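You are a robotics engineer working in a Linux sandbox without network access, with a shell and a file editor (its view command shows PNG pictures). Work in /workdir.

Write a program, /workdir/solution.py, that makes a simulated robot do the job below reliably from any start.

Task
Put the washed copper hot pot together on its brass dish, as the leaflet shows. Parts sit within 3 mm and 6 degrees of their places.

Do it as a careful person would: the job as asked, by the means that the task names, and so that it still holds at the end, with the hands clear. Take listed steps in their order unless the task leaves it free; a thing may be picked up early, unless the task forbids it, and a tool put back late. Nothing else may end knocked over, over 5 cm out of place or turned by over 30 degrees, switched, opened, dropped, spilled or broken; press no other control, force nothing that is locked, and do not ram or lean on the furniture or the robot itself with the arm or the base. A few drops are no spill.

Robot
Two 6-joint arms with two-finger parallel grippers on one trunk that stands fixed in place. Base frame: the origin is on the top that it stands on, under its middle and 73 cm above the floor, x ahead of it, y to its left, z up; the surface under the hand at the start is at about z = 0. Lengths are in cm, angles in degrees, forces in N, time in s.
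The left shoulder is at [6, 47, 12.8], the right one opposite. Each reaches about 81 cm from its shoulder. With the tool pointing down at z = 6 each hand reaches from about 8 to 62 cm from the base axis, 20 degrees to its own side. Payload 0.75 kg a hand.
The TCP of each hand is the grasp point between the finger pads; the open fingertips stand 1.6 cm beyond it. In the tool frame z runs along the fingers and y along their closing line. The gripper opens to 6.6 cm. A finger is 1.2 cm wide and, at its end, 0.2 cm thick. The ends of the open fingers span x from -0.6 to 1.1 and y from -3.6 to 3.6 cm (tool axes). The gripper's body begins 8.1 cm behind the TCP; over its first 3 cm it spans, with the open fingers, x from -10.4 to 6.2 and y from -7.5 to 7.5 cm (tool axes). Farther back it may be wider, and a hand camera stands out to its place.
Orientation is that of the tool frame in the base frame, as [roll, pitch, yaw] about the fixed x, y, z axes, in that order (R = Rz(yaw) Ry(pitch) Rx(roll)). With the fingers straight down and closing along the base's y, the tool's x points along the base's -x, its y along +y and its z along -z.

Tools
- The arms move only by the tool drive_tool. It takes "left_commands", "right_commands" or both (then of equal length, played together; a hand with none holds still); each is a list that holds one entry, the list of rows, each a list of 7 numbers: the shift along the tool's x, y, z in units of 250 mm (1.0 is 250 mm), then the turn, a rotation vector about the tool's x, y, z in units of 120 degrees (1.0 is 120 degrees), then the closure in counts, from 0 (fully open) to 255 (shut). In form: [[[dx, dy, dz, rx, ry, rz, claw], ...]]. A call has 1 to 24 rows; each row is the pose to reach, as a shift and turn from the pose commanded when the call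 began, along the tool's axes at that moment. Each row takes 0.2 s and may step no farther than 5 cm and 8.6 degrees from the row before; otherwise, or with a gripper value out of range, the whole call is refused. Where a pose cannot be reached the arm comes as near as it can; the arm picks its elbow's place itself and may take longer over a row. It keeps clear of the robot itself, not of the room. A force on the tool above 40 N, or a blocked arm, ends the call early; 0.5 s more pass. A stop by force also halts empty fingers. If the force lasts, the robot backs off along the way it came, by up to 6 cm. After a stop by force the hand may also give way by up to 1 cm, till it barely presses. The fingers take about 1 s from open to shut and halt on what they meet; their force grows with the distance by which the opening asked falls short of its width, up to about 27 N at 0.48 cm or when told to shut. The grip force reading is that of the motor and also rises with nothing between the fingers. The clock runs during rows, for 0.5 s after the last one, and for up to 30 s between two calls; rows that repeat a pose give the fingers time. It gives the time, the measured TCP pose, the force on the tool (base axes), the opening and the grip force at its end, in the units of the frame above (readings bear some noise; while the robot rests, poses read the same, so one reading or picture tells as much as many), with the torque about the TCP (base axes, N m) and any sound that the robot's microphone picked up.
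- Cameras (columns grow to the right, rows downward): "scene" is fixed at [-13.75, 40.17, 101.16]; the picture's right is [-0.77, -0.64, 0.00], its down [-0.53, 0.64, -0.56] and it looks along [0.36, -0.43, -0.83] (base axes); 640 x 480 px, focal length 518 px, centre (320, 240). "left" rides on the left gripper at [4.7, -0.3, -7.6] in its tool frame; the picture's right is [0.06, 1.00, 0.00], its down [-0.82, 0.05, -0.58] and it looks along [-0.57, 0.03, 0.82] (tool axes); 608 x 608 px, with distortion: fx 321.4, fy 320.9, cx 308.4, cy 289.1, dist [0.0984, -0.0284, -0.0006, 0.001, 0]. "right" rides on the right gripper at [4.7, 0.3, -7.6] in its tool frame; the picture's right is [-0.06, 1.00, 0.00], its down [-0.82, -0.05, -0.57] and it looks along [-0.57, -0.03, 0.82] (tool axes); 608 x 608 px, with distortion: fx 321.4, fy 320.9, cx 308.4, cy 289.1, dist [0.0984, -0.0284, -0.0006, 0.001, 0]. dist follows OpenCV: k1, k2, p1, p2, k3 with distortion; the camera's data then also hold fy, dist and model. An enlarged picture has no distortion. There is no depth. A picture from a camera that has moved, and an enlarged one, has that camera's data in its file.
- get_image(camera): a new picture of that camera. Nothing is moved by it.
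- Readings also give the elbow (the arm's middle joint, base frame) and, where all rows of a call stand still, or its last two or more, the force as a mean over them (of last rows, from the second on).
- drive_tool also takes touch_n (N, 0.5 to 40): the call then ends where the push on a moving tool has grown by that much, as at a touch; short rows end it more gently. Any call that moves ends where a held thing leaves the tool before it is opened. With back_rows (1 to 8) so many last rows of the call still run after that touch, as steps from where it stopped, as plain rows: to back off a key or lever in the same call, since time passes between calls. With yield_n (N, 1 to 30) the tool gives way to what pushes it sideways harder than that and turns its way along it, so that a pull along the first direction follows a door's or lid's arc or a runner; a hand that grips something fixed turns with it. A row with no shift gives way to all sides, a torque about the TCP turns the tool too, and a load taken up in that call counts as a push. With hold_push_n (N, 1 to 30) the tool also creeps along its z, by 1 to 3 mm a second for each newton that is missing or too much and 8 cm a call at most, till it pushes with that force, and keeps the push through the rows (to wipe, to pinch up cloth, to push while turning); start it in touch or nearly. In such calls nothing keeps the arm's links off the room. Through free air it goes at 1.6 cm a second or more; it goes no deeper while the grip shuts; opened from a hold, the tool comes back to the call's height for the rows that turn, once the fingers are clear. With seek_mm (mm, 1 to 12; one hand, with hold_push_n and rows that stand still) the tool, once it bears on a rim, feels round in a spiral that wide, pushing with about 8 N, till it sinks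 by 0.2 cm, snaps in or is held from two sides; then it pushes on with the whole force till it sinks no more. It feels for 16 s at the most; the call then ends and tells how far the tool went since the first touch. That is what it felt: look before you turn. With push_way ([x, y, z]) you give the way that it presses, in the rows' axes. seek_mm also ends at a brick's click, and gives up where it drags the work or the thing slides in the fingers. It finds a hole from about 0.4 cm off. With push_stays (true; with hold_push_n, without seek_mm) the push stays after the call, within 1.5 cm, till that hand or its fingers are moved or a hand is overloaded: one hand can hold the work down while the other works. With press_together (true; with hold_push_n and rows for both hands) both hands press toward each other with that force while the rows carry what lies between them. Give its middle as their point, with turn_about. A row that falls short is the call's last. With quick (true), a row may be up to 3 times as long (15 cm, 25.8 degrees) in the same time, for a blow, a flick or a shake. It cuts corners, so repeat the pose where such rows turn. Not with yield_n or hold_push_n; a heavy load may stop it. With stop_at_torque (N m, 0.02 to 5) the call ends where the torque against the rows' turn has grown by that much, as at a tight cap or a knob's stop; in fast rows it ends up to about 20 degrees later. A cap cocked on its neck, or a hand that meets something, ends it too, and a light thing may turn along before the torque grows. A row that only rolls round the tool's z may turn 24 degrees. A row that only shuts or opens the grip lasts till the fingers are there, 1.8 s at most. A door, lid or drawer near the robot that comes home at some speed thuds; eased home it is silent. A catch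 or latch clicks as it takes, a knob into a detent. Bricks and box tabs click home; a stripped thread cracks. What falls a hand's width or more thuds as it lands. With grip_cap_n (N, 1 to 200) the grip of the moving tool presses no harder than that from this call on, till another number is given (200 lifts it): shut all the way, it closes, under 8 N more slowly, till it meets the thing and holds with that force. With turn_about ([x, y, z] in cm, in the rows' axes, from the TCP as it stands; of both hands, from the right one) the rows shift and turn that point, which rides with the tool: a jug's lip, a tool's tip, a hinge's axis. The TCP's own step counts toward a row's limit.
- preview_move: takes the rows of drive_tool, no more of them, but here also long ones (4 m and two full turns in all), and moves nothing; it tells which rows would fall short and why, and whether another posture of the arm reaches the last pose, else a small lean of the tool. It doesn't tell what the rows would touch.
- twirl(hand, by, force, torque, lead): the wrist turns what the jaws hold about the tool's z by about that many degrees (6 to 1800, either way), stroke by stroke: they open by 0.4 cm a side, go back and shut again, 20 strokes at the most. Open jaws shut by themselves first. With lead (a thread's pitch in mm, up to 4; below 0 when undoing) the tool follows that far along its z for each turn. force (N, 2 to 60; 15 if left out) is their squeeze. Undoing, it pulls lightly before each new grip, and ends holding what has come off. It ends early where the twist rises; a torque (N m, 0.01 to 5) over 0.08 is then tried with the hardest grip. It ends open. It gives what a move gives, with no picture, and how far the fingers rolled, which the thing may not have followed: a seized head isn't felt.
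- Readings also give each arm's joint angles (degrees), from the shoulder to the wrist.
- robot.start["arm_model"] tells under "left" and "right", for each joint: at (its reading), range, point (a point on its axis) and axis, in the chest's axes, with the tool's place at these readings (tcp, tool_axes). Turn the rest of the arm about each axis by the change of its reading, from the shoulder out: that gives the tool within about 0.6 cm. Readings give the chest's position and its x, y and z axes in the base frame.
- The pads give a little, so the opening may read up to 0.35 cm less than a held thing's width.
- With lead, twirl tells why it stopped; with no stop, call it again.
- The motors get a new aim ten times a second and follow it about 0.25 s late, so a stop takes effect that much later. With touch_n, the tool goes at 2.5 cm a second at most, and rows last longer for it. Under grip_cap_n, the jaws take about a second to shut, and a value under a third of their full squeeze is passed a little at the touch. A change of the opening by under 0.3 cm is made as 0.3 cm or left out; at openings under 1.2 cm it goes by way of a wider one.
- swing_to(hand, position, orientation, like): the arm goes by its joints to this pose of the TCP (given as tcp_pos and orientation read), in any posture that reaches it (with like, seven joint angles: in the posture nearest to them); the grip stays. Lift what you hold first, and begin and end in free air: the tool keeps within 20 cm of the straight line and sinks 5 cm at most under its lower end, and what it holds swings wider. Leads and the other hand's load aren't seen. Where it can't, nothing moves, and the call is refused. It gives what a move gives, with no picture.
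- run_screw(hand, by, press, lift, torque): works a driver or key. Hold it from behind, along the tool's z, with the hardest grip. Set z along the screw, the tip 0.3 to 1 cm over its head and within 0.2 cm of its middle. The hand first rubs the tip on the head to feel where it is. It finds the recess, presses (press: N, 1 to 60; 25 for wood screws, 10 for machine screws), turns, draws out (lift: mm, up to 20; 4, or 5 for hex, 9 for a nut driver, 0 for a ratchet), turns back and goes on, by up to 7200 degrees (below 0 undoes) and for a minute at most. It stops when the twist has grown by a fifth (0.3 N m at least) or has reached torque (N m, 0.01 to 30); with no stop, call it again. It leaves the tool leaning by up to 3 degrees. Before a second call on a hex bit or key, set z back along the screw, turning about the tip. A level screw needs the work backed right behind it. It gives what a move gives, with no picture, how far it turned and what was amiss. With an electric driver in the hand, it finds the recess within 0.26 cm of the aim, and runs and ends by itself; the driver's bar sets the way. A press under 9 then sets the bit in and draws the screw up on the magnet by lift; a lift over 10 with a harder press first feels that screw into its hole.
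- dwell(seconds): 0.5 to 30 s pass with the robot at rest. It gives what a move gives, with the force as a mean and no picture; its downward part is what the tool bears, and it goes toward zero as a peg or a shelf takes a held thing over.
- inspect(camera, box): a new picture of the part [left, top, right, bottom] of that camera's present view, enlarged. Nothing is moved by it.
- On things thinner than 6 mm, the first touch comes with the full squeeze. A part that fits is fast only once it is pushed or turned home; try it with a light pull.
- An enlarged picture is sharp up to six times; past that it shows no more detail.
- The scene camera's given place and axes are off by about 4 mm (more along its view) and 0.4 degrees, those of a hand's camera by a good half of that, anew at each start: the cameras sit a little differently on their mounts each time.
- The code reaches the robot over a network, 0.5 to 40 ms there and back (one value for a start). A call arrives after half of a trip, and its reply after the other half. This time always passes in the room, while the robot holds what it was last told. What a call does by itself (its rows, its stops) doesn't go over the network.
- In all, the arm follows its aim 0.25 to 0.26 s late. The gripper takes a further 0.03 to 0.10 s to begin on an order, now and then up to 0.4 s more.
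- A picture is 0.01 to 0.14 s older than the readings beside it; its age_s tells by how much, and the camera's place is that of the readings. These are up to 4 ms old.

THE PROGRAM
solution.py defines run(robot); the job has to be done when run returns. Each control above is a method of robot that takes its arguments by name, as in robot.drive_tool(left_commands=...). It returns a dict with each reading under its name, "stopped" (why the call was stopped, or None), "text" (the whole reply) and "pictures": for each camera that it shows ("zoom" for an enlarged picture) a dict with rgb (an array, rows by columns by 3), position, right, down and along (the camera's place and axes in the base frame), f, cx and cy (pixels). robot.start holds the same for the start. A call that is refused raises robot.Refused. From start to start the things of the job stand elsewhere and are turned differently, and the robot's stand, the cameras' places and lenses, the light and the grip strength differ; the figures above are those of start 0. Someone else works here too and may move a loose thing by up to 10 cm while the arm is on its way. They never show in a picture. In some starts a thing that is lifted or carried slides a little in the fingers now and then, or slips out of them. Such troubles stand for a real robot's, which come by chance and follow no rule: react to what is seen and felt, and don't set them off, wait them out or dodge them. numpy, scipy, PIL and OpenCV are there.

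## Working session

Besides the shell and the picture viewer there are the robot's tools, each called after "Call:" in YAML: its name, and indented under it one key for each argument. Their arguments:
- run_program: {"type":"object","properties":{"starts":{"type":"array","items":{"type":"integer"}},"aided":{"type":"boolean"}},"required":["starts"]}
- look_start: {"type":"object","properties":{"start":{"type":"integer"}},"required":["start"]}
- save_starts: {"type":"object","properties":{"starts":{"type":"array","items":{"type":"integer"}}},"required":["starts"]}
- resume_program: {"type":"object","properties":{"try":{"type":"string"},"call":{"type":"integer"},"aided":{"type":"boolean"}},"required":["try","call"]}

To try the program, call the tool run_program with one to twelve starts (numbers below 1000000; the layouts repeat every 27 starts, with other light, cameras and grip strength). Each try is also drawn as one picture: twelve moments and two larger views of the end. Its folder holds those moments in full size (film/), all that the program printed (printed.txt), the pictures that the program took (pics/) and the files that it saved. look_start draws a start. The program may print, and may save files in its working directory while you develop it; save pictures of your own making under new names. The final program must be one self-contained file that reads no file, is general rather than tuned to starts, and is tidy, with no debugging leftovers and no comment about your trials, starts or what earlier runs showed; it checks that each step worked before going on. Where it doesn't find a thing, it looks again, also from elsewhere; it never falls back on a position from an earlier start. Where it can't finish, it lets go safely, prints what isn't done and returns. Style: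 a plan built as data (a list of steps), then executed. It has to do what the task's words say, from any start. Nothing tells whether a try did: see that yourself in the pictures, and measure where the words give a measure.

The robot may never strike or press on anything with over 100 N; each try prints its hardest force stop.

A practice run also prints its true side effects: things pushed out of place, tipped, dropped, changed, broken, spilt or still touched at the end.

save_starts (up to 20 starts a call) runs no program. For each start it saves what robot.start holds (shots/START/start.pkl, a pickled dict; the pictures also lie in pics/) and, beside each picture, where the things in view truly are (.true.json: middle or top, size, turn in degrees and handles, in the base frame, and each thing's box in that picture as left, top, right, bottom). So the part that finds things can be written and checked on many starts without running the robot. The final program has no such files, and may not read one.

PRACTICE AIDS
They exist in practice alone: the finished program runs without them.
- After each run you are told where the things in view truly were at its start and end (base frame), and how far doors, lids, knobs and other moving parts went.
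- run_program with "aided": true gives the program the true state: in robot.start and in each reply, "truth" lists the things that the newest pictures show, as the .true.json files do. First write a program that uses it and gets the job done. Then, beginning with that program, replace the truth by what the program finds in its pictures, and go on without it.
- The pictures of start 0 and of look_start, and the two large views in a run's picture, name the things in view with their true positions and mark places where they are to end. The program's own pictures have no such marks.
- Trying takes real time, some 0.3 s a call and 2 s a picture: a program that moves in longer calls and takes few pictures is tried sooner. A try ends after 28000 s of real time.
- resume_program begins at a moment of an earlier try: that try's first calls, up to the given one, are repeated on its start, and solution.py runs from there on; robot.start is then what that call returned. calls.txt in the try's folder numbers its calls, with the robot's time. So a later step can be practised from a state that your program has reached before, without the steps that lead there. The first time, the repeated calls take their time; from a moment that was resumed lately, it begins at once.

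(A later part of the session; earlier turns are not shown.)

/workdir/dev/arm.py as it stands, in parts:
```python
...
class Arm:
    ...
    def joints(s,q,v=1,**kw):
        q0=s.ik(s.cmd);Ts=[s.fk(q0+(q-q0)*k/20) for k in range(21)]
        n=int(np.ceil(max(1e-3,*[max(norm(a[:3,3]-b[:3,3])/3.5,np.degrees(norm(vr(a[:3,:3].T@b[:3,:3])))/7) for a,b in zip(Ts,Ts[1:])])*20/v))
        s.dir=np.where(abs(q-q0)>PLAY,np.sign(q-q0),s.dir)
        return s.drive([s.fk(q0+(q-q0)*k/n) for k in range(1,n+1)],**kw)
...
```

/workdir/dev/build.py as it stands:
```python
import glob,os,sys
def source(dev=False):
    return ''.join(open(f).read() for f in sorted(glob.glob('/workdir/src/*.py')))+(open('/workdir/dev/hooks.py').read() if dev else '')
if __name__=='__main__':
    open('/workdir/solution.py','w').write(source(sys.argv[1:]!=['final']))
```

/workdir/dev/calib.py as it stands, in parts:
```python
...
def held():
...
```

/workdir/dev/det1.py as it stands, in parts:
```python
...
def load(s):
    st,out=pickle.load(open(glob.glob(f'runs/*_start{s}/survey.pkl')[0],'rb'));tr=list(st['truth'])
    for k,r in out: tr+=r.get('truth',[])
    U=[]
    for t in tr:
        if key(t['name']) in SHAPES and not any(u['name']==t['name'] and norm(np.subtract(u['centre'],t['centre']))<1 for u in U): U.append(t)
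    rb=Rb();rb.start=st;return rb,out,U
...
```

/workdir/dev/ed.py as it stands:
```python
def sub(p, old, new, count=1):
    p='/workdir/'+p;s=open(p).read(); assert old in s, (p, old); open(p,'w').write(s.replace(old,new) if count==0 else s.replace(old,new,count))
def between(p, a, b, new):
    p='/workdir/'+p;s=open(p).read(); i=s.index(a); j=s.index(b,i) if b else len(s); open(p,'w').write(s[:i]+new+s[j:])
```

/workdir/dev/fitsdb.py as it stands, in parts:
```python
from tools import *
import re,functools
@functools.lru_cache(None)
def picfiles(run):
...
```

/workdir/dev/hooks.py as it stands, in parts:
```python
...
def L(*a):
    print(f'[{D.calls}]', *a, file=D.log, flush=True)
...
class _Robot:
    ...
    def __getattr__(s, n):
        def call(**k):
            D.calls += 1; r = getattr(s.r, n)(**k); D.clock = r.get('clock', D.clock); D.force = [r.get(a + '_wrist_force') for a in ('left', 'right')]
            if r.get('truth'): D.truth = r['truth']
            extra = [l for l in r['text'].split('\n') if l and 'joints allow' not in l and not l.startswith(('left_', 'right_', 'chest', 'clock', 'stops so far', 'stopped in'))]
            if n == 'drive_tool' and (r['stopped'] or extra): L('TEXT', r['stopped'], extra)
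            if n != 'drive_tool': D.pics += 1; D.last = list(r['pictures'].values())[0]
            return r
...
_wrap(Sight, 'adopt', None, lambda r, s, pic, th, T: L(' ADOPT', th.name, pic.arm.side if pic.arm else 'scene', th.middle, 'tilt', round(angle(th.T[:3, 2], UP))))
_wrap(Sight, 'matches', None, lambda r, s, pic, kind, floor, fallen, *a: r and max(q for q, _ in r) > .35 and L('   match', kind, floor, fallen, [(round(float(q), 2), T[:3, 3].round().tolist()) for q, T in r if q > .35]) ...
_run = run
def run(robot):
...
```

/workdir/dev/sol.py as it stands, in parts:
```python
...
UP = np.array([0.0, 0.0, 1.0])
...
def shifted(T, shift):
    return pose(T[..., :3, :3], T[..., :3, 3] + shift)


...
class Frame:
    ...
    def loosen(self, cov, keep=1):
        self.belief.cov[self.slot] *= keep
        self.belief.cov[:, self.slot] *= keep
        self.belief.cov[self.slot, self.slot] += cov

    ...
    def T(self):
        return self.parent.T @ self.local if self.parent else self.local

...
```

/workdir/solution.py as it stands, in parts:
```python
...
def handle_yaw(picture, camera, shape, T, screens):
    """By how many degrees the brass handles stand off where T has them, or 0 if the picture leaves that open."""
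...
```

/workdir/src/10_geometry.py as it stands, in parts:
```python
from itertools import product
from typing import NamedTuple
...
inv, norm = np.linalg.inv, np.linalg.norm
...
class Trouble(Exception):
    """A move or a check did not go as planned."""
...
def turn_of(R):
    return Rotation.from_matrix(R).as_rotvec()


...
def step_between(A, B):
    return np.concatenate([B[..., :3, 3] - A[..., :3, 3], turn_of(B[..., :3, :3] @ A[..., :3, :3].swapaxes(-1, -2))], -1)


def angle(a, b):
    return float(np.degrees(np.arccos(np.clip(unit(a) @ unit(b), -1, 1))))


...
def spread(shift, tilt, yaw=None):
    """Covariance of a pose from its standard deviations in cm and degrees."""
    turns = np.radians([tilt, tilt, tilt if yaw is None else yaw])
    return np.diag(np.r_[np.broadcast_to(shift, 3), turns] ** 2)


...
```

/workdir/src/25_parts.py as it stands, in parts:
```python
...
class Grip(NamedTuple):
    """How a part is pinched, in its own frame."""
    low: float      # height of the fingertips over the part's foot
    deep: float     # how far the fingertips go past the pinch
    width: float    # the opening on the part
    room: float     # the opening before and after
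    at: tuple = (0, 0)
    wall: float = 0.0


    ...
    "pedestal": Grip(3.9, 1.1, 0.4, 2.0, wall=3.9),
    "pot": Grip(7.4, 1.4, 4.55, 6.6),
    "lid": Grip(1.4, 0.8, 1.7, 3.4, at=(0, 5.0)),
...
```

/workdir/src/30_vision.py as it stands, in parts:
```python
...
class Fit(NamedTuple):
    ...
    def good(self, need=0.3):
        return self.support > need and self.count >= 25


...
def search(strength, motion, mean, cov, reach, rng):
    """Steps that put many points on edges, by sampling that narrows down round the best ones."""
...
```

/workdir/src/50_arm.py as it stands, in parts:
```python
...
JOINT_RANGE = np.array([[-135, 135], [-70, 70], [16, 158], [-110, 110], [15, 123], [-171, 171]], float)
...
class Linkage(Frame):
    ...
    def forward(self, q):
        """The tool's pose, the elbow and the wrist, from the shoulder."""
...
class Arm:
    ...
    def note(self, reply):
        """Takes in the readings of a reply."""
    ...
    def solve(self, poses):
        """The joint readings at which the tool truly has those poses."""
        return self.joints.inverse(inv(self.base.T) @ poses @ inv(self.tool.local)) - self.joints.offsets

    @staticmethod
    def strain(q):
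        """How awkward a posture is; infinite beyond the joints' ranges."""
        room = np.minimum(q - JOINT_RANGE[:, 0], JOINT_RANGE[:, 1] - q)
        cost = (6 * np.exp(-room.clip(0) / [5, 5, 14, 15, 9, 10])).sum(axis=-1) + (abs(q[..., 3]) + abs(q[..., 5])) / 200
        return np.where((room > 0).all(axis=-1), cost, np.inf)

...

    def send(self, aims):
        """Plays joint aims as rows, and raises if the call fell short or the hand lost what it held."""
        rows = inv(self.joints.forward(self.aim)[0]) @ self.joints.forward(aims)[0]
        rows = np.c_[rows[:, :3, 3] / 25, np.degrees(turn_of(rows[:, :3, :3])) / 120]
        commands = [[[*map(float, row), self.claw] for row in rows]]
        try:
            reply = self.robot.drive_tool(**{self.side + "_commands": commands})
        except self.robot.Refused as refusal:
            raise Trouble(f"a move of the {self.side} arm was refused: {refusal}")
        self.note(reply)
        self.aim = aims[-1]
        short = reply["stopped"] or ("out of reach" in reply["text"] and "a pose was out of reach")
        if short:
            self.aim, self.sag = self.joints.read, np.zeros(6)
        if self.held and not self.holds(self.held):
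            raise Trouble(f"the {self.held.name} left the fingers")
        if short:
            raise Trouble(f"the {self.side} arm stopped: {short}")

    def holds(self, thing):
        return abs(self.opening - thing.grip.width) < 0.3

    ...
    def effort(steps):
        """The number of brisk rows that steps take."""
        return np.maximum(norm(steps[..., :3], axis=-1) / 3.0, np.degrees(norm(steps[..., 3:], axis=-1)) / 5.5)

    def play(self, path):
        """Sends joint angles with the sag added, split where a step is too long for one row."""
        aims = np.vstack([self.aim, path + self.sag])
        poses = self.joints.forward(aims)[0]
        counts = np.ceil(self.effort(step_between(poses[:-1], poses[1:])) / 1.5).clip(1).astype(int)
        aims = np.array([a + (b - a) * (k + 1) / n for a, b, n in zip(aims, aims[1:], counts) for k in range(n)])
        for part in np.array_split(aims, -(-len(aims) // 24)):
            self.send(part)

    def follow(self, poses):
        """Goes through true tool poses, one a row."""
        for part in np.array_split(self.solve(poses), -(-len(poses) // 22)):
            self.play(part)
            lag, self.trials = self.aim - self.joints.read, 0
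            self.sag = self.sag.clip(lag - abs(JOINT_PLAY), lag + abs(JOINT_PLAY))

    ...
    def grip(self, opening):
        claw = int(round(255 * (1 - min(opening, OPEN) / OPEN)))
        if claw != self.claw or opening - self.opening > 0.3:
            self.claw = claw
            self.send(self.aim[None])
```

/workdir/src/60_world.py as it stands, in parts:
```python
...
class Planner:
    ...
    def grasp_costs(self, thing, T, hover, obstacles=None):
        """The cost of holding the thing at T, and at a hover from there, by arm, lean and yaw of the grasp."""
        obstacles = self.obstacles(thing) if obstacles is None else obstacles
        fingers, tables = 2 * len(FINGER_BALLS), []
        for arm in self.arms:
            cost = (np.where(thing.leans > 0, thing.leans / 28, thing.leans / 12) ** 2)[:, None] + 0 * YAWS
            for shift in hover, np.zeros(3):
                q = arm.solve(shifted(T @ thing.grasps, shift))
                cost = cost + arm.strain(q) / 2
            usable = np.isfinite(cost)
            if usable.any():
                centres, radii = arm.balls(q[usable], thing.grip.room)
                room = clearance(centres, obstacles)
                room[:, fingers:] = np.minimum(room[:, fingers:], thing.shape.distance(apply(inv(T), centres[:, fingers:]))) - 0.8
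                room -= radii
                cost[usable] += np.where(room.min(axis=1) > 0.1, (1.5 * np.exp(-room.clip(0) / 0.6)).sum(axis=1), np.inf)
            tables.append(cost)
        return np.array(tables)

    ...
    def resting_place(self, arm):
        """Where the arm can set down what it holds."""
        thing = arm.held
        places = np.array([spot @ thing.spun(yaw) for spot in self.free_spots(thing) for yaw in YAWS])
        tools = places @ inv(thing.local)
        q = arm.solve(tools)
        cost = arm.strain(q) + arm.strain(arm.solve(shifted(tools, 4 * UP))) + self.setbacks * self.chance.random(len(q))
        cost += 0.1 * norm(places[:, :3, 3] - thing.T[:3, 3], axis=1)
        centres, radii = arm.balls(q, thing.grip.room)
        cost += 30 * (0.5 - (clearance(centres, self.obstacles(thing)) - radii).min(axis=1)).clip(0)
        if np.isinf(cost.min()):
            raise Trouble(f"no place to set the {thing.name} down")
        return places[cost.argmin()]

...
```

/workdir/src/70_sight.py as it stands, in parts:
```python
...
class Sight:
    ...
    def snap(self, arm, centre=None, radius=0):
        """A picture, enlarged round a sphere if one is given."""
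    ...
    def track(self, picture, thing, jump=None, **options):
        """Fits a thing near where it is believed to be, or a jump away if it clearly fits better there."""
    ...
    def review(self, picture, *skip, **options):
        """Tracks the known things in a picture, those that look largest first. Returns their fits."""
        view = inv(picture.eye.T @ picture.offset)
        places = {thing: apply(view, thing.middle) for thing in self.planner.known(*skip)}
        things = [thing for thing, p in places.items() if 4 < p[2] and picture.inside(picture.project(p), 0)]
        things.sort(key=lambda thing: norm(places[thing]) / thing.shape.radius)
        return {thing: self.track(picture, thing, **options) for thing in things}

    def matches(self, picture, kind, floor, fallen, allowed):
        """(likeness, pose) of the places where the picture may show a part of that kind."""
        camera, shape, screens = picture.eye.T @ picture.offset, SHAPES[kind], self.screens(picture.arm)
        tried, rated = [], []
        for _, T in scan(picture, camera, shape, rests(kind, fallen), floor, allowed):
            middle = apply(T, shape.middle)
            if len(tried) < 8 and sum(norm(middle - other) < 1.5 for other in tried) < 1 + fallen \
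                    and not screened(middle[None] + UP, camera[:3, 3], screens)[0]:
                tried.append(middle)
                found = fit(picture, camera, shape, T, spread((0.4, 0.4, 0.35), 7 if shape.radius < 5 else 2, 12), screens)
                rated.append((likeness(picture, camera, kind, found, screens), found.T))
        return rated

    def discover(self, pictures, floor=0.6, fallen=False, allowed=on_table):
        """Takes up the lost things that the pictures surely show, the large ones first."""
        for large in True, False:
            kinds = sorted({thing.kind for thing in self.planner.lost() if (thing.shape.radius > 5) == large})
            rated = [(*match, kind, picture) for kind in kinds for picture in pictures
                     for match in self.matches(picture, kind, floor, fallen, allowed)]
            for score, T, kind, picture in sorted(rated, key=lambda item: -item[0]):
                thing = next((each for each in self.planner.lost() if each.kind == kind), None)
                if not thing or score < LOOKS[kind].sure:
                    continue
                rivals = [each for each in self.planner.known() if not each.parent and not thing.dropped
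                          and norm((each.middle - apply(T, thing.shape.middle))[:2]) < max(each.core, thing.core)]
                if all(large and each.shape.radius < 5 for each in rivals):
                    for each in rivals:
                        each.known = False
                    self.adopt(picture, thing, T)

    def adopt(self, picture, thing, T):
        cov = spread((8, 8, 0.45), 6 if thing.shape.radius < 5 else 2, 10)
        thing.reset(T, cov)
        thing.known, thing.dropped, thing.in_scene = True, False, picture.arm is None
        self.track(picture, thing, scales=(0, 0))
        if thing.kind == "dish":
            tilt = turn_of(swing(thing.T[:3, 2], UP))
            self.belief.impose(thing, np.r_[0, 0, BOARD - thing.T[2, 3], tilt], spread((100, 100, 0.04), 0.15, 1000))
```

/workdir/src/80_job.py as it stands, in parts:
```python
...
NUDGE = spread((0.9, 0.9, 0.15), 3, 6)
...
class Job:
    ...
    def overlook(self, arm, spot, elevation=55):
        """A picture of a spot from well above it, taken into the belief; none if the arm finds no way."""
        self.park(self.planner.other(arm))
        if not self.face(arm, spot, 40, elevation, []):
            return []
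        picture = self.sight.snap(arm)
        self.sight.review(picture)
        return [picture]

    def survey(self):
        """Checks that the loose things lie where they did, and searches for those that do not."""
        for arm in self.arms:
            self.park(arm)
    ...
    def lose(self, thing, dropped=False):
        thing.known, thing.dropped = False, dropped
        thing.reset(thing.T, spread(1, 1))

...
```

```bash
cd /workdir && python3 - <<'E'
import sys; sys.path.insert(0,'dev')
from ed import *
sub('src/50_arm.py','''    def strain(q):
        """How awkward a posture is; infinite beyond the joints' ranges."""
        room = np.minimum(q - JOINT_RANGE[:, 0], JOINT_RANGE[:, 1] - q)
        cost = (6 * np.exp(-room.clip(0) / [5, 5, 14, 15, 9, 10])).sum(axis=-1) + (abs(q[..., 3]) + abs(q[..., 5])) / 200
''','''    def strain(q, bend=48):
        """How awkward a posture is, the more so with less bend in the elbow; infinite beyond the joints' ranges."""
        room = np.minimum(q - JOINT_RANGE[:, 0], JOINT_RANGE[:, 1] - q)
        cost = (6 * np.exp(-room.clip(0) / [5, 5, 14, 15, 9, 10])).sum(axis=-1) + (abs(q[..., 3]) + abs(q[..., 5])) / 200
        cost += ((bend - q[..., 2]).clip(0) / 6) ** 2
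''')
sub('src/25_parts.py','''    wall: float = 0.0
''','''    wall: float = 0.0   # the radius of a wall that is pinched
    bend: float = 48.0  # a straighter elbow feels its own friction as a large force
''')
sub('src/25_parts.py','Grip(7.4, 1.4, 4.55, 6.6)','Grip(7.4, 1.4, 4.55, 6.6, bend=66)')
sub('src/60_world.py','cost = cost + arm.strain(q) / 2','cost = cost + arm.strain(q, thing.grip.bend) / 2')
sub('src/60_world.py','''cost = arm.strain(q) + arm.strain(arm.solve(shifted(tools, 4 * UP))) + self.setbacks * self.chance.random(len(q))
''','''cost = arm.strain(q) + arm.strain(arm.solve(shifted(tools, 4 * UP)), thing.grip.bend)
        cost += self.setbacks * self.chance.random(len(q))
''')
E
export OMP_NUM_THREADS=1; (timeout 550 python3 dev/plantest.py 0,1,2,3,4,5,6,7,8,9,10,11,12,13 > /tmp/p1.txt 2>&1 &  timeout 550 python3 dev/plantest.py 14,15,16,17,18,19,20,21,22,23,24,25,26 > /tmp/p2.txt 2>&1; wait); cat /tmp/p1.txt /tmp/p2.txt | sed 's/v[0-9]*\/[0-9]*//g; s/(n[0-9]* /(/g'
```

```text
0 8s pan:R10(b76) grat:R0(b63) pede:R20(b59) pot:R10(b60) lid :L50(b49) lid :R50(b49) pipe:R10(b48) damp:R20(b57)
1 8s pan:R10(b57) grat:R10(b56) pede:L20(b56) pot:R30(b67) lid :L30(b44) lid :L30(b48) pipe:R30(b56) damp:R30(b53)
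2 8s pan:L20(b43) grat:R20(b53) pede:L30(b53) pot:R40(b63) lid :L40(b46) lid :L40(b44) pipe:R40(b55) damp:R40(b52)
3 7s pan:L10(b56) grat:R10(b66) pede:L10(b53) pot:R20(b64) lid :L30(b49) lid :L30(b51) pipe:R20(b52) damp:R20(b48)
4 8s pan:L0(b64) grat:R20(b42) pede:L10(b71) pot:R40(b57) lid :L-10(b41) lid :L0(b51) pipe:L20(b53) damp:R40(b43)
5 6s pan:L0(b67) grat:R30(b50) pede:L0(b63) pot:R50(b63) lid :L20(b50) lid :L0(b67) pipe:R50(b54) damp:L30(b59)
6 8s pan:R0(b71) grat:R0(b98) pede:R10(b58) pot:R0(b85) lid :L10>(b65)R0(b62) lid :R40(b57) pipe:R0(b74) damp:R10(b79)
7 7s pan:L10(b64) grat:R30(b40) pede:L10(b60) pot:R50(b55) lid :L10(b64) lid :L30(b47) pipe:L20(b48) damp:L30(b59)
8 6s pan:R20(b60) grat:R0(b84) pede:R10(b68) pot:R0(b70) lid :L50(b43) lid :L0>(b71)R10(b61) pipe:R0(b59) damp:R10(b65)
9 6s pan:L10(b72) grat:L10(b71) pede:L10(b69) pot:R40(b57) lid :L20(b41) lid :L10(b71) pipe:L30(b47) damp:R40(b43)
10 8s pan:L0(b66) grat:L10(b57) pede:L10(b72) pot:R40(b55) lid :L0(b66) lid :L20(b48) pipe:R40(b44) damp:R40(b41)
11 7s pan:L0(b63) grat:R10(b52) pede:L10(b69) pot:R30(b64) lid :L0(b63) lid :L20(b44) pipe:R30(b53) damp:R30(b50)
12 7s pan:L10(b71) grat:R40(b52) pede:L10(b66) pot:R50(b51) lid :L10(b70) lid :L20(b39) pipe:L40(b51) damp:L20(b52)
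13 7s pan:R20(b48) grat:R10(b74) pede:L30(b52) pot:R20(b71) lid :L50(b52) lid :L40(b46) pipe:R20(b60) damp:R20(b57)
14 10s pan:R20(b57) grat:R20(b56) pede:L30(b48) pot:R40(b68) lid :L50(b48) lid :L50(b41) pipe:R30(b42) damp:R40(b55)
15 10s pan:L20(b45) grat:R0(b74) pede:L20(b42) pot:R10(b70) lid :L40(b47) lid :L50(b48) pipe:R10(b59) damp:R20(b67)
16 6s pan:R20(b53) grat:R0(b62) pede:R20(b53) pot:R20(b71) lid :L30(b41) lid :L0>(b71)R10(b57) pipe:R10(b46) damp:R20(b56)
17 7s pan:R20(b57) grat:R10(b54) pede:L20(b50) pot:R30(b65) lid :L40(b52) lid :L40(b47) pipe:R30(b55) damp:R30(b51)
18 6s pan:R10(b69) grat:R0(b56) pede:R30(b56) pot:R20(b66) lid :L0>(b72)R10(b48) lid :L30(b43) pipe:R20(b55) damp:R20(b51)
19 7s pan:L10(b61) grat:R30(b48) pede:L10(b68) pot:R50(b61) lid :L0(b83) lid :L10(b59) pipe:R50(b52) damp:R50(b50)
20 7s grat: !!no arm can move the grate from where it lies pede:L40(b52) pot:R30(b69) lid :L30(b47) lid :L0>(b82)R20(b51) pipe:R20(b43) damp:R30(b55)
21 7s pan:R20(b59) grat:R0(b79) pede:R20(b54) pot:R0(b65) lid :L20(b42) lid :R50(b40) pipe:R0(b53) damp:R20(b71)
22 6s pan:R10(b61) grat:R20(b62) pede:L30(b53) pot:R30(b70) lid :L40(b49) lid :L40(b39) pipe:R20(b45) damp:R30(b56)
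23 6s pan:L20(b57) grat:L20(b56) pede:L20(b53) pot:R50(b57) lid :L30(b42) lid :L40(b42) pipe:R50(b52) damp:R50(b50)
24 7s pan:R0(b51) grat:R10(b64) pede:R30(b58) pot:R20(b61) lid :L50(b52) lid :L50(b45) pipe:R20(b49) damp:R20(b45)
25 7s pan:R10(b82) grat:R10(b90) pede:R30(b55) pot:R0(b67) lid :L30(b49) lid :L0>(b82)R20(b58) pipe:R0(b55) damp:R10(b62)
26 7s pan:R10(b76) grat:R10(b75) pede:R30(b55) pot:R20(b71) lid :L30(b45) lid :L20>(b77)R10(b60) pipe:R10(b47) damp:R20(b57)
```

```bash
cd /workdir && python3 - <<'E'
import pickle
A=pickle.load(open('dev/truth.pkl','rb'))
for t in A[20]: print(t['name'],t['centre'],t['yaw'],t['tilt'])
import numpy as np
print()
for n in ('pan','grate','pedestal','pot','lid','pipe','damper','dish'):
    P=np.array([t['centre'] for s in A for t in A[s] if t['name'].split()[-1]==n]) if isinstance(A,dict) else np.array([t['centre'] for s in A for t in s if t['name'].split()[-1]==n])
    d=np.minimum(np.hypot(P[:,0]-6,P[:,1]-47),np.hypot(P[:,0]-6,P[:,1]+47));print(n,len(P),'dist to nearer shoulder',np.sort(d)[[0,1,2,-3,-2,-1]].round())
E
```

```text
brass dish [42.6, -7.3, 1.7] -161.0 0
charcoal grate [26.5, -37.6, 1.6] 28.0 0
copper pedestal [47.5, 12.5, 3.8] 6.0 0
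copper pot [42.5, -33.1, 5.8] -80.0 0
half lid [44.6, 29.0, 2.3] 105.0 0
half lid [17.2, 27.1, 2.1] 80.0 10
chimney pipe [15.3, -15.3, 3.3] 4.0 0
damper [4.4, -14.7, 1.6] 124.0 0

pan 26 dist to nearer shoulder [22. 25. 26. 47. 48. 49.]
grate 27 dist to nearer shoulder [16. 19. 20. 46. 46. 48.]
pedestal 27 dist to nearer shoulder [30. 39. 39. 60. 60. 63.]
pot 27 dist to nearer shoulder [31. 31. 34. 45. 47. 47.]
lid 54 dist to nearer shoulder [17. 18. 18. 50. 51. 52.]
pipe 27 dist to nearer shoulder [14. 15. 16. 41. 41. 42.]
damper 27 dist to nearer shoulder [14. 15. 15. 36. 38. 39.]
dish 27 dist to nearer shoulder [36. 42. 42. 58. 58. 59.]
```

Call:
look_start:
  start: 20

```text
clock: 0.0
left_tcp_pos: [39.96, 59.77, 20.64]
left_orientation: [-179.5, -1.5, -179.8]
left_wrist_force: [0.8, -0.2, -1.2]
left_ft_torque: [0.02, 0.02, -0.03]
left_opening: 6.59
left_finger_force: 0.0
left_joint angles: [-20.6, 1.9, 0.0, 91.9, -0.1, 87.9, -20.4]
left_elbow: [12.49, 49.41, 42.61]
right_tcp_pos: [40.23, -43.74, 27.7]
right_orientation: [-179.8, -0.8, -179.9]
right_wrist_force: [0.4, -0.8, 1.3]
right_ft_torque: [0.0, -0.04, 0.0]
right_opening: 6.59
right_finger_force: 0.0
right_joint angles: [5.5, -1.7, 0.0, 82.7, -0.1, 99.9, 5.3]
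right_elbow: [11.0, -46.51, 43.0]
chest position: [-0.01, 0.01, 12.8]
chest axes: [[1.0, 0.0, 0.0], [0.0, 1.0, 0.0], [0.0, 0.0, 1.0]]
pictures: runs/020_start20/pics/000_scene.png, runs/020_start20/pics/000_right.png, runs/020_start20/pics/000_left.png
```

View /workdir/runs/020_start20/pics/000_scene.png

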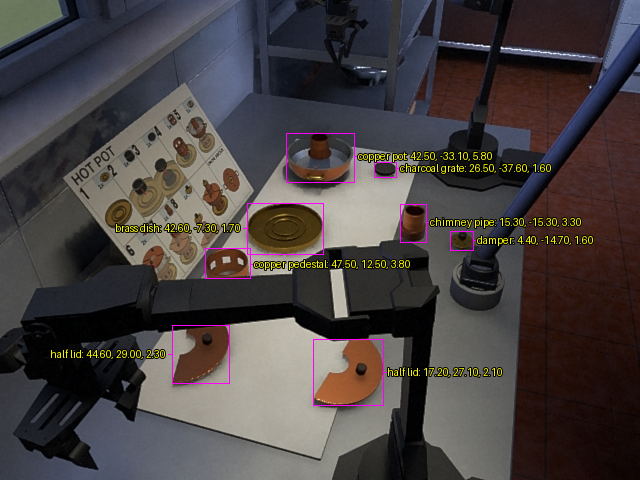

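```bash
cd /workdir && awk -F'[][]' '$2>=294 && $2<=320' runs/018_start202/log.txt | grep -v "fit s\|match" | cut -c1-260; echo; grep -h "TEXT" runs/0*/log.txt | grep -i "body\|reach" | cut -c1-250 | sort | uniq | head -20; awk -F'[][]' '$2>=179 && $2<=196' runs/018_start203/log.txt | grep -v "fit\|match" | cut -c1-200
```

```text
[294] PICK pipe right lean -10 [ 16.13 -34.22   1.18] tilt 16 q [  64.  -24.  141.   -7.   57. -110.] t 565.3
[294]   route right 44 to [ 13.65 -34.29  14.  ] zmax 25.9 q [  66.  -31.  130.   -6.   76. -109.]
[296]   grip 6.6 -> 6.55
[297]    fit r pipe OK  0.58/547/1.0 step [ 0.33 -1.01 -0.52] [-0.7 -0.6 -0.1] chi 2.0 sd 0.45 0.58 0.58
[299]   settle 2 calls, off [-0.01  0.07 -0.03] 0.2 sag [-0.08  0.18 -0.13  0.25  0.19 -0.18]
[300]    fit r pipe OK  0.54/648/1.0 step [-0.01 -0.06 -0.06] [-0.  -0.3 -0. ] chi 0.4 sd 0.23 0.54 0.54
[300]   grip 6.6 -> 6.55
[300]   settle 0 calls, off [0.02 0.13 0.03] 0.4 sag [-0.08  0.18 -0.13  0.25  0.19 -0.18]
[301] TEXT None ["right hand out of reach, approached as far as the arm can: row 9 (row 9: the arm would meet the robot's body; short by 0.6 cm and 2.0 degrees)"]
[301] TROUBLE in glide the right arm stopped: a pose was out of reach
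[301] RECOVER
[301]   grip 6.59 -> 6.59
[301]   grip 6.6 -> 6.59
[302]   grip 6.55 -> 6.54
[304]   grip 6.6 -> 6.55
[304] SURVEY
[304]   route right 44 to [ 26.99 -46.99  25.8 ] zmax 25.8 q [  0. -17.  99.  -1.  95.   4.]
[310] PICK pipe right lean -10 [ 16.45 -35.12   0.6 ] tilt 16 q [  65.  -22.  142.  -10.   58. -122.] t 598.3
[310]   route right 48 to [ 13.69 -34.78  14.  ] zmax 25.3 q [  69.  -30.  130.   -9.   78. -121.]
[313]   grip 6.6 -> 6.55
[314]    fit r pipe OK  0.61/559/1.0 step [-0.05 -0.1   0.03] [ 0.   0.2 -0. ] chi 0.4 sd 0.28 0.61 0.61
[315]   settle 1 calls, off [-0.07  0.03  0.08] 0.4 sag [ 0.22  0.04 -0.18  0.01  0.01  0.04]
[316]    fit r pipe OK  0.53/648/1.0 step [ 0.03 -0.01 -0.03] [ 0.  -0.3 -0. ] chi 0.3 sd 0.22 0.53 0.53
[316]   grip 6.6 -> 6.55
[316]   settle 0 calls, off [-0.08  0.03  0.11] 0.4 sag [ 0.22  0.04 -0.18  0.01  0.01  0.04]
[317]   glide off [0.03 0.11 0.01] lag-sag [-0.06 -0.17  0.12 -0.01  0.17 -0.13]
[317]   settle 0 calls, off [0.03 0.11 0.01] 0.1 sag [ 0.22  0.04 -0.18  0.01  0.01  0.04]
[318]   grip 0 -> 4.37
[320]   settle 1 calls, off [-0.09  0.02 -0.16] 0.4 sag [-0.17 -0.45 -0.26  0.03  0.13 -0.43]
[320] PLACE pipe right
[320]   route right 67 to [34.71 -7.54 24.59] zmax 27.7 q [54. 31. 48. -0. 88.  0.]

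[301] TEXT None ["right hand out of reach, approached as far as the arm can: row 9 (row 9: the arm would meet the robot's body; short by 0.6 cm and 2.0 degrees)"]
[179]   settle 1 calls, off [ 0.03 -0.07 -0.41] 0.7 sag [ 0.18 -1.02 -0.32 -0.18 -0.05  0.25]
[179] PLACE pot right
[179]   route right 32 to [44.86 -2.91 18.99] zmax 20.7 q [48. 47. 34.  0. 80. -0.]
[181]   route left 24 to [42.6  13.54 19.66] zmax 26.0 q [-30.  20.  86. -46.  51.  81.]
[183]   grip 6.6 -> 6.56
[185] TROUBLE in place the pot cannot be brought to its seat in this grip
[185] RECOVER
[186]   grip 6.56 -> 6.56
[187]   grip 6.6 -> 6.56
[188] SETDOWN [ 38.24 -20.     0.8 ]
[188]   route right 18 to [ 38.59 -19.82  13.17] zmax 22.6 q [41. 17. 90. -3. 59. 12.]
[191]   settle 1 calls, off [-0.01  0.23  0.54] 0.6 sag [-0.04 -0.44 -0.3   0.07 -0.28 -0.03]
[192]   glide off [0.19 0.14 0.78] lag-sag [-0.01  0.73  0.44  0.09 -0.11 -0.27]
[192]   release
[193]   grip 6.6 -> 6.56
[194]   grip 6.6 -> 6.56
[194] SURVEY
[194]   route left 24 to [27.   46.99 25.79] zmax 25.8 q [ -2. -17.  99.   4.  97.  -2.]
[196]   route right 16 to [ 27.   -47.01  25.79] zmax 25.8 q [ -0. -16.  99.  -0.  99.   2.]
```

```bash
cd /workdir && grep -rh "out of reach" runs/*/log.txt runs/*/printed.txt 2>/dev/null | cut -c1-330 | sed 's/^\[[0-9]*\]//' | sort | uniq | head -12
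```

```text
 TEXT None ["right hand out of reach, approached as far as the arm can: row 9 (row 9: the arm would meet the robot's body; short by 0.6 cm and 2.0 degrees)"]
 TROUBLE in glide the right arm stopped: a pose was out of reach
NOTE 13.622366413551376 ["left hand out of reach, approached as far as the arm can: row 12 (row 12: the arm can't take that pose from this posture; short by 1.2 cm and 3.0 degrees)", "left joints allow a turn about the tool's z of: [290.0, -230.0]"] None
Setback: the right arm stopped: a pose was out of reach.
```

```bash
cd /workdir && python3 - <<'E'
import sys; sys.path.insert(0,'dev')
from ed import *
sub('src/10_geometry.py','from itertools import product','import re\nfrom itertools import product')
between('src/50_arm.py','    def send(self','    def holds(self','''    def send(self, aims):
        """Plays joint aims as rows and returns whether they ran through. Raises if the hand lost what it held."""
        rows = inv(self.joints.forward(self.aim)[0]) @ self.joints.forward(aims)[0]
        rows = np.c_[rows[:, :3, 3] / 25, np.degrees(turn_of(rows[:, :3, :3])) / 120]
        commands = [[[*map(float, row), self.claw] for row in rows]]
        try:
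            reply = self.robot.drive_tool(**{self.side + "_commands": commands})
        except self.robot.Refused as refusal:
            raise Trouble(f"a move of the {self.side} arm was refused: {refusal}")
        self.note(reply)
        short = re.search(rf"out of reach[^(]*\\b{len(rows)}\\b", reply["text"])
        self.aim = self.joints.read if short or reply["stopped"] else aims[-1]
        if self.held and not self.holds(self.held):
            raise Trouble(f"the {self.held.name} left the fingers")
        if short:
            raise Trouble(f"a pose was out of the {self.side} arm's reach")
        return not reply["stopped"]

''')
between('src/50_arm.py','    def play(self','    def follow(self','''    def play(self, path, stalls=3):
        """Sends joint angles with the sag added, and goes on after a stop that a stretched arm's friction explains."""
        aims = np.vstack([self.aim, path + self.sag])
        poses = self.joints.forward(aims)[0]
        counts = np.ceil(self.effort(step_between(poses[:-1], poses[1:])) / 1.5).clip(1).astype(int)
        aims = np.array([a + (b - a) * (k + 1) / n for a, b, n in zip(aims, aims[1:], counts) for k in range(n)])
        if not all(map(self.send, np.array_split(aims, -(-len(aims) // 24)))):
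            if not stalls or self.joints.read[2] > STRETCHED:
                raise Trouble(f"the {self.side} arm was stopped on its way")
            self.play(path[norm(path - self.joints.read, axis=1).argmin():], stalls - 1)

''')
sub('src/50_arm.py','self.send(self.aim[None])','self.play(self.aim[None] - self.sag)')
sub('src/50_arm.py','FADE = ','STRETCHED = 55\nFADE = ')
sub('src/80_job.py','''        picture = self.sight.snap(arm)
        thing.loosen(spread(0.15, 1.5))
        if not self.sight.track(picture, thing, NUDGE).good():
            self.lose(thing)
            raise Trouble(f"the {thing.name} is not where it was")
        self.sight.review(picture, thing)
''','''        picture, before = self.sight.snap(arm), thing.T
        thing.loosen(spread(0.15, 1.5))
        if not self.sight.track(picture, thing, NUDGE).good():
            self.lose(thing)
            raise Trouble(f"the {thing.name} is not where it was")
        self.sight.review(picture, thing)
        if angle(before[:3, 0], thing.T[:3, 0]) > 20:
            raise Trouble(f"the {thing.name} is turned otherwise than it seemed")
''')
sub('src/70_sight.py','self.track(picture, thing, scales=(0, 0))','self.track(picture, thing, scales=(0,))')
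E
grep -n "scales" src/*.py | head; sed -n 1,30p runs/018_start200/log.txt | cut -c1-150
```

```text
src/30_vision.py:134:def fit(picture, camera, shape, guess, cov, screens=(), scales=(1, 0.4, 0)):
src/30_vision.py:137:    for scale in scales:
src/70_sight.py:61:    def measure(self, picture, frame, shape, blur, screens, need=0.3, scales=(1, 0.4, 0), learn=True):
src/70_sight.py:63:        found = fit(picture, picture.eye.T @ picture.offset, shape, frame.T, prior, screens, scales)
src/70_sight.py:128:        self.track(picture, thing, scales=(0,))
[0]    fit l fingers OK  0.85/120/1.0 step [0.06 0.05 0.02] [ 0.6  0.  -0. ] chi 2.1 sd 0.20
[0]    fit r fingers OK  0.93/120/1.0 step [-0.21 -0.17 -0.08] [-0.3  0.  -0.1] chi 1.8 sd 0.20
[0] SURVEY
[0]   route left 18 to [27.   46.99 25.79] zmax 26.8 q [ -0. -17. 100.   0.  97.   0.]
[1]   route right 14 to [ 27.   -47.01  25.79] zmax 31.1 q [ -0. -17. 100.  -0.  97.   0.]
[6]    match dish 0.6 False [(0.67, [30.0, 3.0, 0.0])]
[6]    match dish 0.6 False [(0.67, [30.0, 4.0, 1.0])]
[6]    match dish 0.6 False [(0.68, [30.0, 4.0, 1.0])]
[6]    match lid 0.6 False [(0.42, [46.0, -28.0, 1.0])]
[6]    match lid 0.6 False [(0.41, [46.0, -28.0, 1.0])]
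[6]    match lid 0.6 False [(0.75, [25.0, 38.0, 1.0]), (0.45, [46.0, -29.0, 0.0])]
[6]    match lid 0.6 False [(0.74, [25.0, 38.0, 1.0]), (0.58, [48.0, 42.0, 1.0]), (0.75, [25.0, 38.0, 1.0]), (0.58, [48.0, 42.0, 1.0]), (0.57, [48.0, 
[6]    match pot 0.6 False [(0.56, [44.0, -26.0, 1.0])]
[6]    match pot 0.6 False [(0.54, [44.0, -25.0, 1.0])]
[6]    fit s lid 1 OK  0.68/178/0.9 step [-0.05  0.05  0.07] [ 0.1  0.1 -0. ] chi 0.1 sd 6.60
[6]  ADOPT lid 1 scene [22.95 41.32  2.31] tilt 1
[6]    fit s dish OK  0.58/477/0.5 step [-0.73  1.15  0.96] [ 0.   0.5 -0. ] chi 1.3 sd 6.59
[6]  ADOPT dish scene [29.15  4.74  1.75] tilt 0
[6]    fit s lid 2 OK  0.49/241/1.0 step [-0.21  0.46 -0.17] [1.7 1.1 1.6] chi 1.0 sd 6.58
[6]  ADOPT lid 2 scene [47.91 38.42  2.19] tilt 1
[6]    fit s pot BAD 0.18/362/0.7 step [-0.25  0.73 -0.05] [ 0.7  0.5 -1.5] chi 0.4 sd 6.59
[6]  ADOPT pot scene [ 43.65 -25.55   5.66] tilt 1
[6]    match damper 0.6 False [(0.55, [26.0, -35.0, 1.0])]
[6]    match damper 0.6 False [(0.56, [27.0, -35.0, 0.0]), (0.47, [26.0, -34.0, 1.0]), (0.36, [29.0, 5.0, 1.0])]
[6]    match damper 0.6 False [(0.49, [26.0, -34.0, 1.0]), (0.42, [29.0, 5.0, 1.0])]
[6]    match pan 0.6 False [(0.75, [20.0, 26.0, 0.0])]
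[6]    match pan 0.6 False [(0.71, [20.0, 26.0, 1.0])]
[6]    match pedestal 0.6 False [(0.67, [38.0, 26.0, 1.0])]
[6]    match pedestal 0.6 False [(0.65, [38.0, 26.0, 1.0]), (0.61, [39.0, 26.0, 0.0])]
[6]    fit s pan OK  0.65/214/0.9 step [ 0.37 -0.61 -0.67] [-0.  -0.3 -0. ] chi 0.8 sd 6.60
```

```bash
cd /workdir && python3 - <<'E'
import sys; sys.path.insert(0,'dev')
from ed import *
sub('src/70_sight.py','scales=(0,))','scales=(0, 0))')
sub('src/70_sight.py','"""(likeness, pose) of the places','"""(likeness, pose from the camera) of the places')
sub('src/70_sight.py','found, screens), found.T))','found, screens), inv(picture.eye.T) @ found.T))')
sub('src/70_sight.py','''            for score, T, kind, picture in sorted(rated, key=lambda item: -item[0]):
''','''            for score, view, kind, picture in sorted(rated, key=lambda item: -item[0]):
                T = picture.eye.T @ view
''')
sub('dev/hooks.py',"T[:3, 3].round().tolist()","(pic.eye.T @ T)[:3, 3].round().tolist()")
sub('dev/hooks.py',"if n == 'drive_tool' and (r['stopped'] or extra): L('TEXT', r['stopped'], extra)","extra = [l for l in extra if 'stops so far' not in l]\n            if n == 'drive_tool' and (r['stopped'] or extra): L('TEXT', (r['stopped'] or '')[:90], extra[:1])")
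sub('dev/hooks.py',"_run = run","_hy = handle_yaw\ndef handle_yaw(*a):\n    y = _hy(*a)\n    if y: L('   handle yaw', y)\n    return y\n_run = run")
E
python3 dev/build.py && python3 -c "import ast;ast.parse(open('solution.py').read())"
```

```text
(no output)
```

Call:
run_program:
  starts: [200,201,204,205,206,207,208,209]

```text
start 200: the program ran to its end; ended at 708 s after 354 calls; force stops 0; side effects: none; picture: runs/021_start200/film.png
truly, at the start (base frame, cm): brass dish middle [29.2, 3.4, 1.7], turned -38.0 degrees; ash pan middle [20.2, 25.8, 2.1], turned 111.0 degrees; charcoal grate middle [25.5, -12.8, 1.6], turned -89.0 degrees; copper pedestal middle [38.1, 25.4, 3.8], turned 127.0 degrees; copper pot middle [42.8, -25.0, 5.8], turned 76.0 degrees; half lid middle [48.0, 37.5, 2.3], turned -177.0 degrees; half lid middle [22.6, 41.4, 2.3], turned 27.0 degrees; chimney pipe middle [15.2, -16.3, 3.7], turned -153.0 degrees; damper middle [26.3, -36.0, 2.4], turned -89.0 degrees; white prep board middle [35.0, 6.4, 0.4], turned -89.0 degrees; hot pot leaflet middle [66.3, 8.1, 13.3], turned -92.0 degrees
truly, at the end (base frame, cm): brass dish middle [29.2, 3.4, 1.7], turned -38.0 degrees; ash pan middle [29.3, 3.4, 2.7], turned 111.0 degrees; copper pedestal middle [29.2, 3.4, 4.4], turned 106.0 degrees; copper pot middle [29.3, 3.4, 11.6], turned 33.0 degrees; half lid middle [31.6, -0.4, 13.3], turned -147.0 degrees; half lid middle [26.8, 7.0, 13.3], turned 33.0 degrees; chimney pipe middle [29.3, 3.5, 17.7], turned 91.0 degrees; damper middle [29.3, 3.5, 21.8], turned 50.0 degrees
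Setback: the pan is not where it was.
The hot pot stands assembled on its dish.
calls 354 pics 130 wall 425 cpu 49 clock 707.8

start 201: the program ran to its end; ended at 662 s after 331 calls; force stops 0; side effects: none; picture: runs/021_start201/film.png
truly, at the start (base frame, cm): brass dish middle [40.3, 9.9, 1.7], turned 156.0 degrees; ash pan middle [21.3, 16.0, 2.1], turned -153.0 degrees; charcoal grate middle [22.5, -31.9, 1.6], turned -44.0 degrees; copper pedestal middle [39.2, 27.2, 3.8], turned 1.0 degrees; copper pot middle [38.8, -28.3, 5.8], turned -90.0 degrees; half lid middle [42.1, 47.8, 2.3], turned -49.0 degrees; half lid middle [14.6, 30.5, 2.0], turned 95.0 degrees; chimney pipe middle [19.9, -18.3, 4.1], turned 88.0 degrees; damper middle [16.5, -9.7, 2.1], turned -114.0 degrees; white prep board middle [35.0, 6.6, 0.4], turned -89.0 degrees; hot pot leaflet middle [65.8, 3.9, 13.3], turned -91.0 degrees
truly, at the end (base frame, cm): brass dish middle [40.3, 9.9, 1.7], turned 156.0 degrees; ash pan middle [40.4, 10.0, 2.7], turned -141.0 degrees; copper pedestal middle [40.4, 9.9, 4.4], turned -18.0 degrees; copper pot middle [40.4, 10.0, 11.6], turned -2.0 degrees; half lid middle [40.5, 14.4, 13.3], turned -1.0 degrees; half lid middle [40.3, 5.6, 13.3], turned 179.0 degrees; chimney pipe middle [40.4, 9.9, 17.7], turned 116.0 degrees; damper middle [40.4, 9.8, 21.8], turned -69.0 degrees
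The hot pot stands assembled on its dish.
calls 331 pics 116 wall 407 cpu 42 clock 662.4

start 204: the program ran to its end; ended at 997 s after 501 calls; force stops 2, the hardest at 40 N; side effects: none; picture: runs/021_start204/film.png
truly, at the start (base frame, cm): brass dish middle [31.1, -8.9, 1.7], turned 10.0 degrees; ash pan middle [26.4, 10.9, 2.1], turned 137.0 degrees; charcoal grate middle [13.5, -14.6, 0.8], turned 41.0 degrees; copper pedestal middle [43.4, 8.5, 3.8], turned 115.0 degrees; copper pot middle [37.2, -48.6, 5.8], turned 91.0 degrees; half lid middle [38.5, 32.4, 2.3], turned 88.0 degrees; half lid middle [18.3, 27.0, 2.3], turned -32.0 degrees; chimney pipe middle [24.1, -50.2, 4.1], turned -76.0 degrees; damper middle [15.3, -36.1, 2.1], turned 123.0 degrees; white prep board middle [34.2, -10.3, 0.4], turned -90.0 degrees
truly, at the end (base frame, cm): brass dish middle [31.1, -8.9, 1.7], turned 10.0 degrees; ash pan middle [31.1, -8.9, 2.7], turned 69.0 degrees; copper pedestal middle [31.1, -9.0, 4.4], turned 118.0 degrees; copper pot middle [31.0, -8.9, 11.6], turned 114.0 degrees; half lid middle [35.0, -7.0, 13.3], turned -65.0 degrees; half lid middle [27.0, -10.8, 13.3], turned 114.0 degrees; chimney pipe middle [31.0, -8.8, 17.7], turned -22.0 degrees; damper middle [15.3, -36.1, 2.1], turned 123.0 degrees; white prep board middle [34.2, -10.3, 0.4], turned -90.0 degrees
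Setback: the right arm was stopped on its way.
Setback: the right arm was stopped on its way.
Setback: the fingers did not close on the damper.
Setback: the fingers did not close on the damper.
Setback: the fingers did not close on the damper.
Setback: the damper is not where it was.
Setback: a move of the right arm was refused: row 1 steps farther than a row can; nothing moved.
Setback: no clear way for the right arm.
Setback: no clear way for the right arm.
Setback: no clear way for the right arm.
Setback: no clear way for the right arm.
Setback: no clear way for the right arm.
Not done: the damper is not on the pipe.
calls 501 pics 153 wall 542 cpu 49 clock 996.7

start 205: the program ran to its end; ended at 767 s after 395 calls; force stops 0; side effects: none; picture: runs/021_start205/film.png
truly, at the start (base frame, cm): brass dish middle [39.6, -11.0, 1.7], turned -38.0 degrees; ash pan middle [20.7, 10.9, 2.1], turned 87.0 degrees; charcoal grate middle [22.9, -16.6, 1.6], turned 136.0 degrees; copper pedestal middle [30.3, 8.4, 3.8], turned 90.0 degrees; copper pot middle [41.0, -35.6, 5.8], turned -90.0 degrees; half lid middle [48.8, 22.0, 2.3], turned 145.0 degrees; half lid middle [24.7, 32.1, 2.3], turned -144.0 degrees; chimney pipe middle [27.5, -36.5, 4.1], turned -37.0 degrees; damper middle [23.3, -49.9, 2.4], turned 85.0 degrees; white prep board middle [36.3, -10.2, 0.4], turned -90.0 degrees; hot pot leaflet middle [66.9, -9.6, 13.3], turned -90.0 degrees
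truly, at the end (base frame, cm): brass dish middle [39.7, -11.0, 1.7], turned -38.0 degrees; ash pan middle [39.7, -11.0, 2.7], turned 85.0 degrees; copper pedestal middle [39.7, -11.0, 4.4], turned 86.0 degrees; copper pot middle [39.7, -10.9, 11.6], turned 27.0 degrees; half lid middle [37.7, -6.9, 13.3], turned 26.0 degrees; half lid middle [41.7, -14.9, 13.3], turned -154.0 degrees; chimney pipe middle [39.8, -10.9, 17.7], turned -25.0 degrees; damper middle [39.7, -10.9, 21.8], turned 24.0 degrees
The hot pot stands assembled on its dish.
calls 395 pics 139 wall 474 cpu 45 clock 766.9

start 206: the program ran to its end; ended at 729 s after 370 calls; force stops 0; side effects: none; picture: runs/021_start206/film.png
truly, at the start (base frame, cm): brass dish middle [38.4, -2.5, 1.7], turned 121.0 degrees; ash pan middle [15.2, 11.7, 1.3], turned -123.0 degrees; charcoal grate middle [18.2, -14.8, 1.6], turned 175.0 degrees; copper pedestal middle [48.8, 20.6, 3.8], turned -68.0 degrees; copper pot middle [43.1, -28.0, 5.8], turned 96.0 degrees; half lid middle [47.8, 43.8, 2.3], turned 90.0 degrees; half lid middle [26.7, 41.5, 2.3], turned 12.0 degrees; chimney pipe middle [23.4, -35.5, 4.1], turned -56.0 degrees; damper middle [26.3, -43.5, 2.1], turned -179.0 degrees; white prep board middle [35.3, 3.5, 0.4], turned -90.0 degrees; hot pot leaflet middle [67.5, 0.4, 13.3], turned -90.0 degrees
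truly, at the end (base frame, cm): brass dish middle [38.4, -2.5, 1.7], turned 121.0 degrees; ash pan middle [38.4, -2.3, 2.7], turned -141.0 degrees; charcoal grate middle [38.5, -2.3, 4.1], turned 162.0 degrees; copper pedestal middle [38.4, -2.4, 4.4], turned -106.0 degrees; copper pot middle [38.3, -2.4, 11.6], turned 115.0 degrees; half lid middle [42.3, -0.4, 13.3], turned -64.0 degrees; half lid middle [34.3, -4.3, 13.3], turned 115.0 degrees; chimney pipe middle [38.3, -2.3, 17.7], turned 59.0 degrees; damper middle [38.2, -2.3, 21.8], turned 13.0 degrees
Setback: the damper is not where it was.
Setback: the damper is not where it was.
The hot pot stands assembled on its dish.
calls 370 pics 134 wall 435 cpu 47 clock 728.9

start 207: the program ran to its end; ended at 836 s after 426 calls; force stops 0; side effects: none; picture: runs/021_start207/film.png
truly, at the start (base frame, cm): brass dish middle [40.8, -9.9, 1.7], turned -3.0 degrees; ash pan middle [19.0, 3.5, 2.1], turned -77.0 degrees; charcoal grate middle [20.3, -40.4, 1.6], turned -91.0 degrees; copper pedestal middle [35.4, 8.2, 3.8], turned -136.0 degrees; copper pot middle [41.6, -35.0, 5.8], turned -93.0 degrees; half lid middle [39.9, 30.5, 2.3], turned 161.0 degrees; half lid middle [19.2, 22.2, 2.3], turned -64.0 degrees; chimney pipe middle [20.5, -8.9, 4.1], turned 60.0 degrees; damper middle [16.6, -22.0, 2.2], turned 121.0 degrees; hot pot leaflet middle [64.4, -16.3, 13.3], turned -90.0 degrees; white prep board middle [34.6, -10.2, 0.4], turned -89.0 degrees
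truly, at the end (base frame, cm): brass dish middle [40.9, -9.8, 1.7], turned -4.0 degrees; ash pan middle [40.9, -9.8, 2.7], turned -109.0 degrees; copper pedestal middle [41.0, -9.7, 4.4], turned 172.0 degrees; copper pot middle [40.9, -9.7, 11.6], turned 15.0 degrees; half lid middle [42.0, -14.0, 13.3], turned -165.0 degrees; half lid middle [39.7, -5.4, 13.3], turned 15.0 degrees; chimney pipe middle [41.1, -9.7, 17.7], turned 46.0 degrees; damper middle [41.1, -9.6, 21.8], turned -28.0 degrees
The hot pot stands assembled on its dish.
calls 426 pics 152 wall 522 cpu 50 clock 835.6

start 208: the program ran to its end; ended at 988 s after 509 calls; force stops 0; side effects: none; picture: runs/021_start208/film.png
truly, at the start (base frame, cm): brass dish middle [29.1, 12.4, 1.7], turned 2.0 degrees; ash pan middle [22.8, -4.8, 2.1], turned -99.0 degrees; charcoal grate middle [20.6, -18.7, 1.6], turned -30.0 degrees; copper pedestal middle [47.5, 15.7, 3.8], turned 78.0 degrees; copper pot middle [40.7, -35.3, 5.8], turned -88.0 degrees; half lid middle [46.3, 30.6, 2.3], turned -38.0 degrees; half lid middle [18.3, 33.0, 2.3], turned -24.0 degrees; chimney pipe middle [27.0, -30.0, 4.1], turned -69.0 degrees; damper middle [25.9, -43.4, 2.4], turned 56.0 degrees; white prep board middle [35.5, -1.3, 0.4], turned -90.0 degrees; hot pot leaflet middle [66.9, -2.6, 13.3], turned -89.0 degrees
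truly, at the end (base frame, cm): brass dish middle [29.1, 12.3, 1.7], turned 2.0 degrees; ash pan middle [29.1, 12.4, 2.7], turned -58.0 degrees; copper pedestal middle [29.1, 12.3, 4.4], turned 63.0 degrees; copper pot middle [29.1, 12.4, 11.6], turned 28.0 degrees; half lid middle [31.2, 8.6, 13.3], turned -152.0 degrees; half lid middle [27.1, 16.2, 13.3], turned 28.0 degrees; chimney pipe middle [29.2, 12.4, 17.7], turned -134.0 degrees; damper middle [25.9, -43.4, 2.4], turned 56.0 degrees
Setback: the pan is not where it was.
Setback: the lid 1 did not go down into its seat.
Setback: the damper is not where it was.
Setback: the damper is not where it was.
Setback: the damper is not where it was.
Setback: the damper is not where it was.
Setback: the damper is not where it was.
Setback: the damper is not where it was.
Setback: the damper is not where it was.
Not done: the damper is not on the pipe.
calls 509 pics 184 wall 588 cpu 60 clock 987.7

start 209: the program ran to its end; ended at 793 s after 393 calls; force stops 0; side effects: none; picture: runs/021_start209/film.png
truly, at the start (base frame, cm): brass dish middle [42.6, -7.3, 1.7], turned -161.0 degrees; ash pan middle [19.7, 4.9, 2.1], turned 153.0 degrees; charcoal grate middle [26.5, -37.6, 1.6], turned 28.0 degrees; copper pedestal middle [47.5, 12.5, 3.8], turned 6.0 degrees; copper pot middle [42.5, -33.1, 5.8], turned -80.0 degrees; half lid middle [44.6, 29.0, 2.3], turned 105.0 degrees; half lid middle [17.2, 27.1, 2.1], turned 80.0 degrees; chimney pipe middle [15.3, -15.3, 3.3], turned 4.0 degrees; damper middle [4.4, -14.7, 1.6], turned 124.0 degrees; white prep board middle [36.3, -2.1, 0.4], turned -90.0 degrees; hot pot leaflet middle [66.0, 0.2, 13.3], turned -92.0 degrees
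truly, at the end (base frame, cm): brass dish middle [42.6, -7.2, 1.7], turned -161.0 degrees; ash pan middle [42.7, -7.2, 2.7], turned 126.0 degrees; copper pedestal middle [42.7, -7.2, 4.4], turned 29.0 degrees; copper pot middle [42.7, -7.1, 11.6], turned 23.0 degrees; half lid middle [40.9, -3.0, 13.3], turned 24.0 degrees; half lid middle [44.4, -11.2, 13.3], turned -157.0 degrees; chimney pipe middle [42.7, -7.0, 17.7], turned -93.0 degrees; damper middle [42.6, -6.9, 21.8], turned -5.0 degrees
Setback: the pipe is not where it was.
The hot pot stands assembled on its dish.
calls 393 pics 136 wall 474 cpu 49 clock 793.0
```

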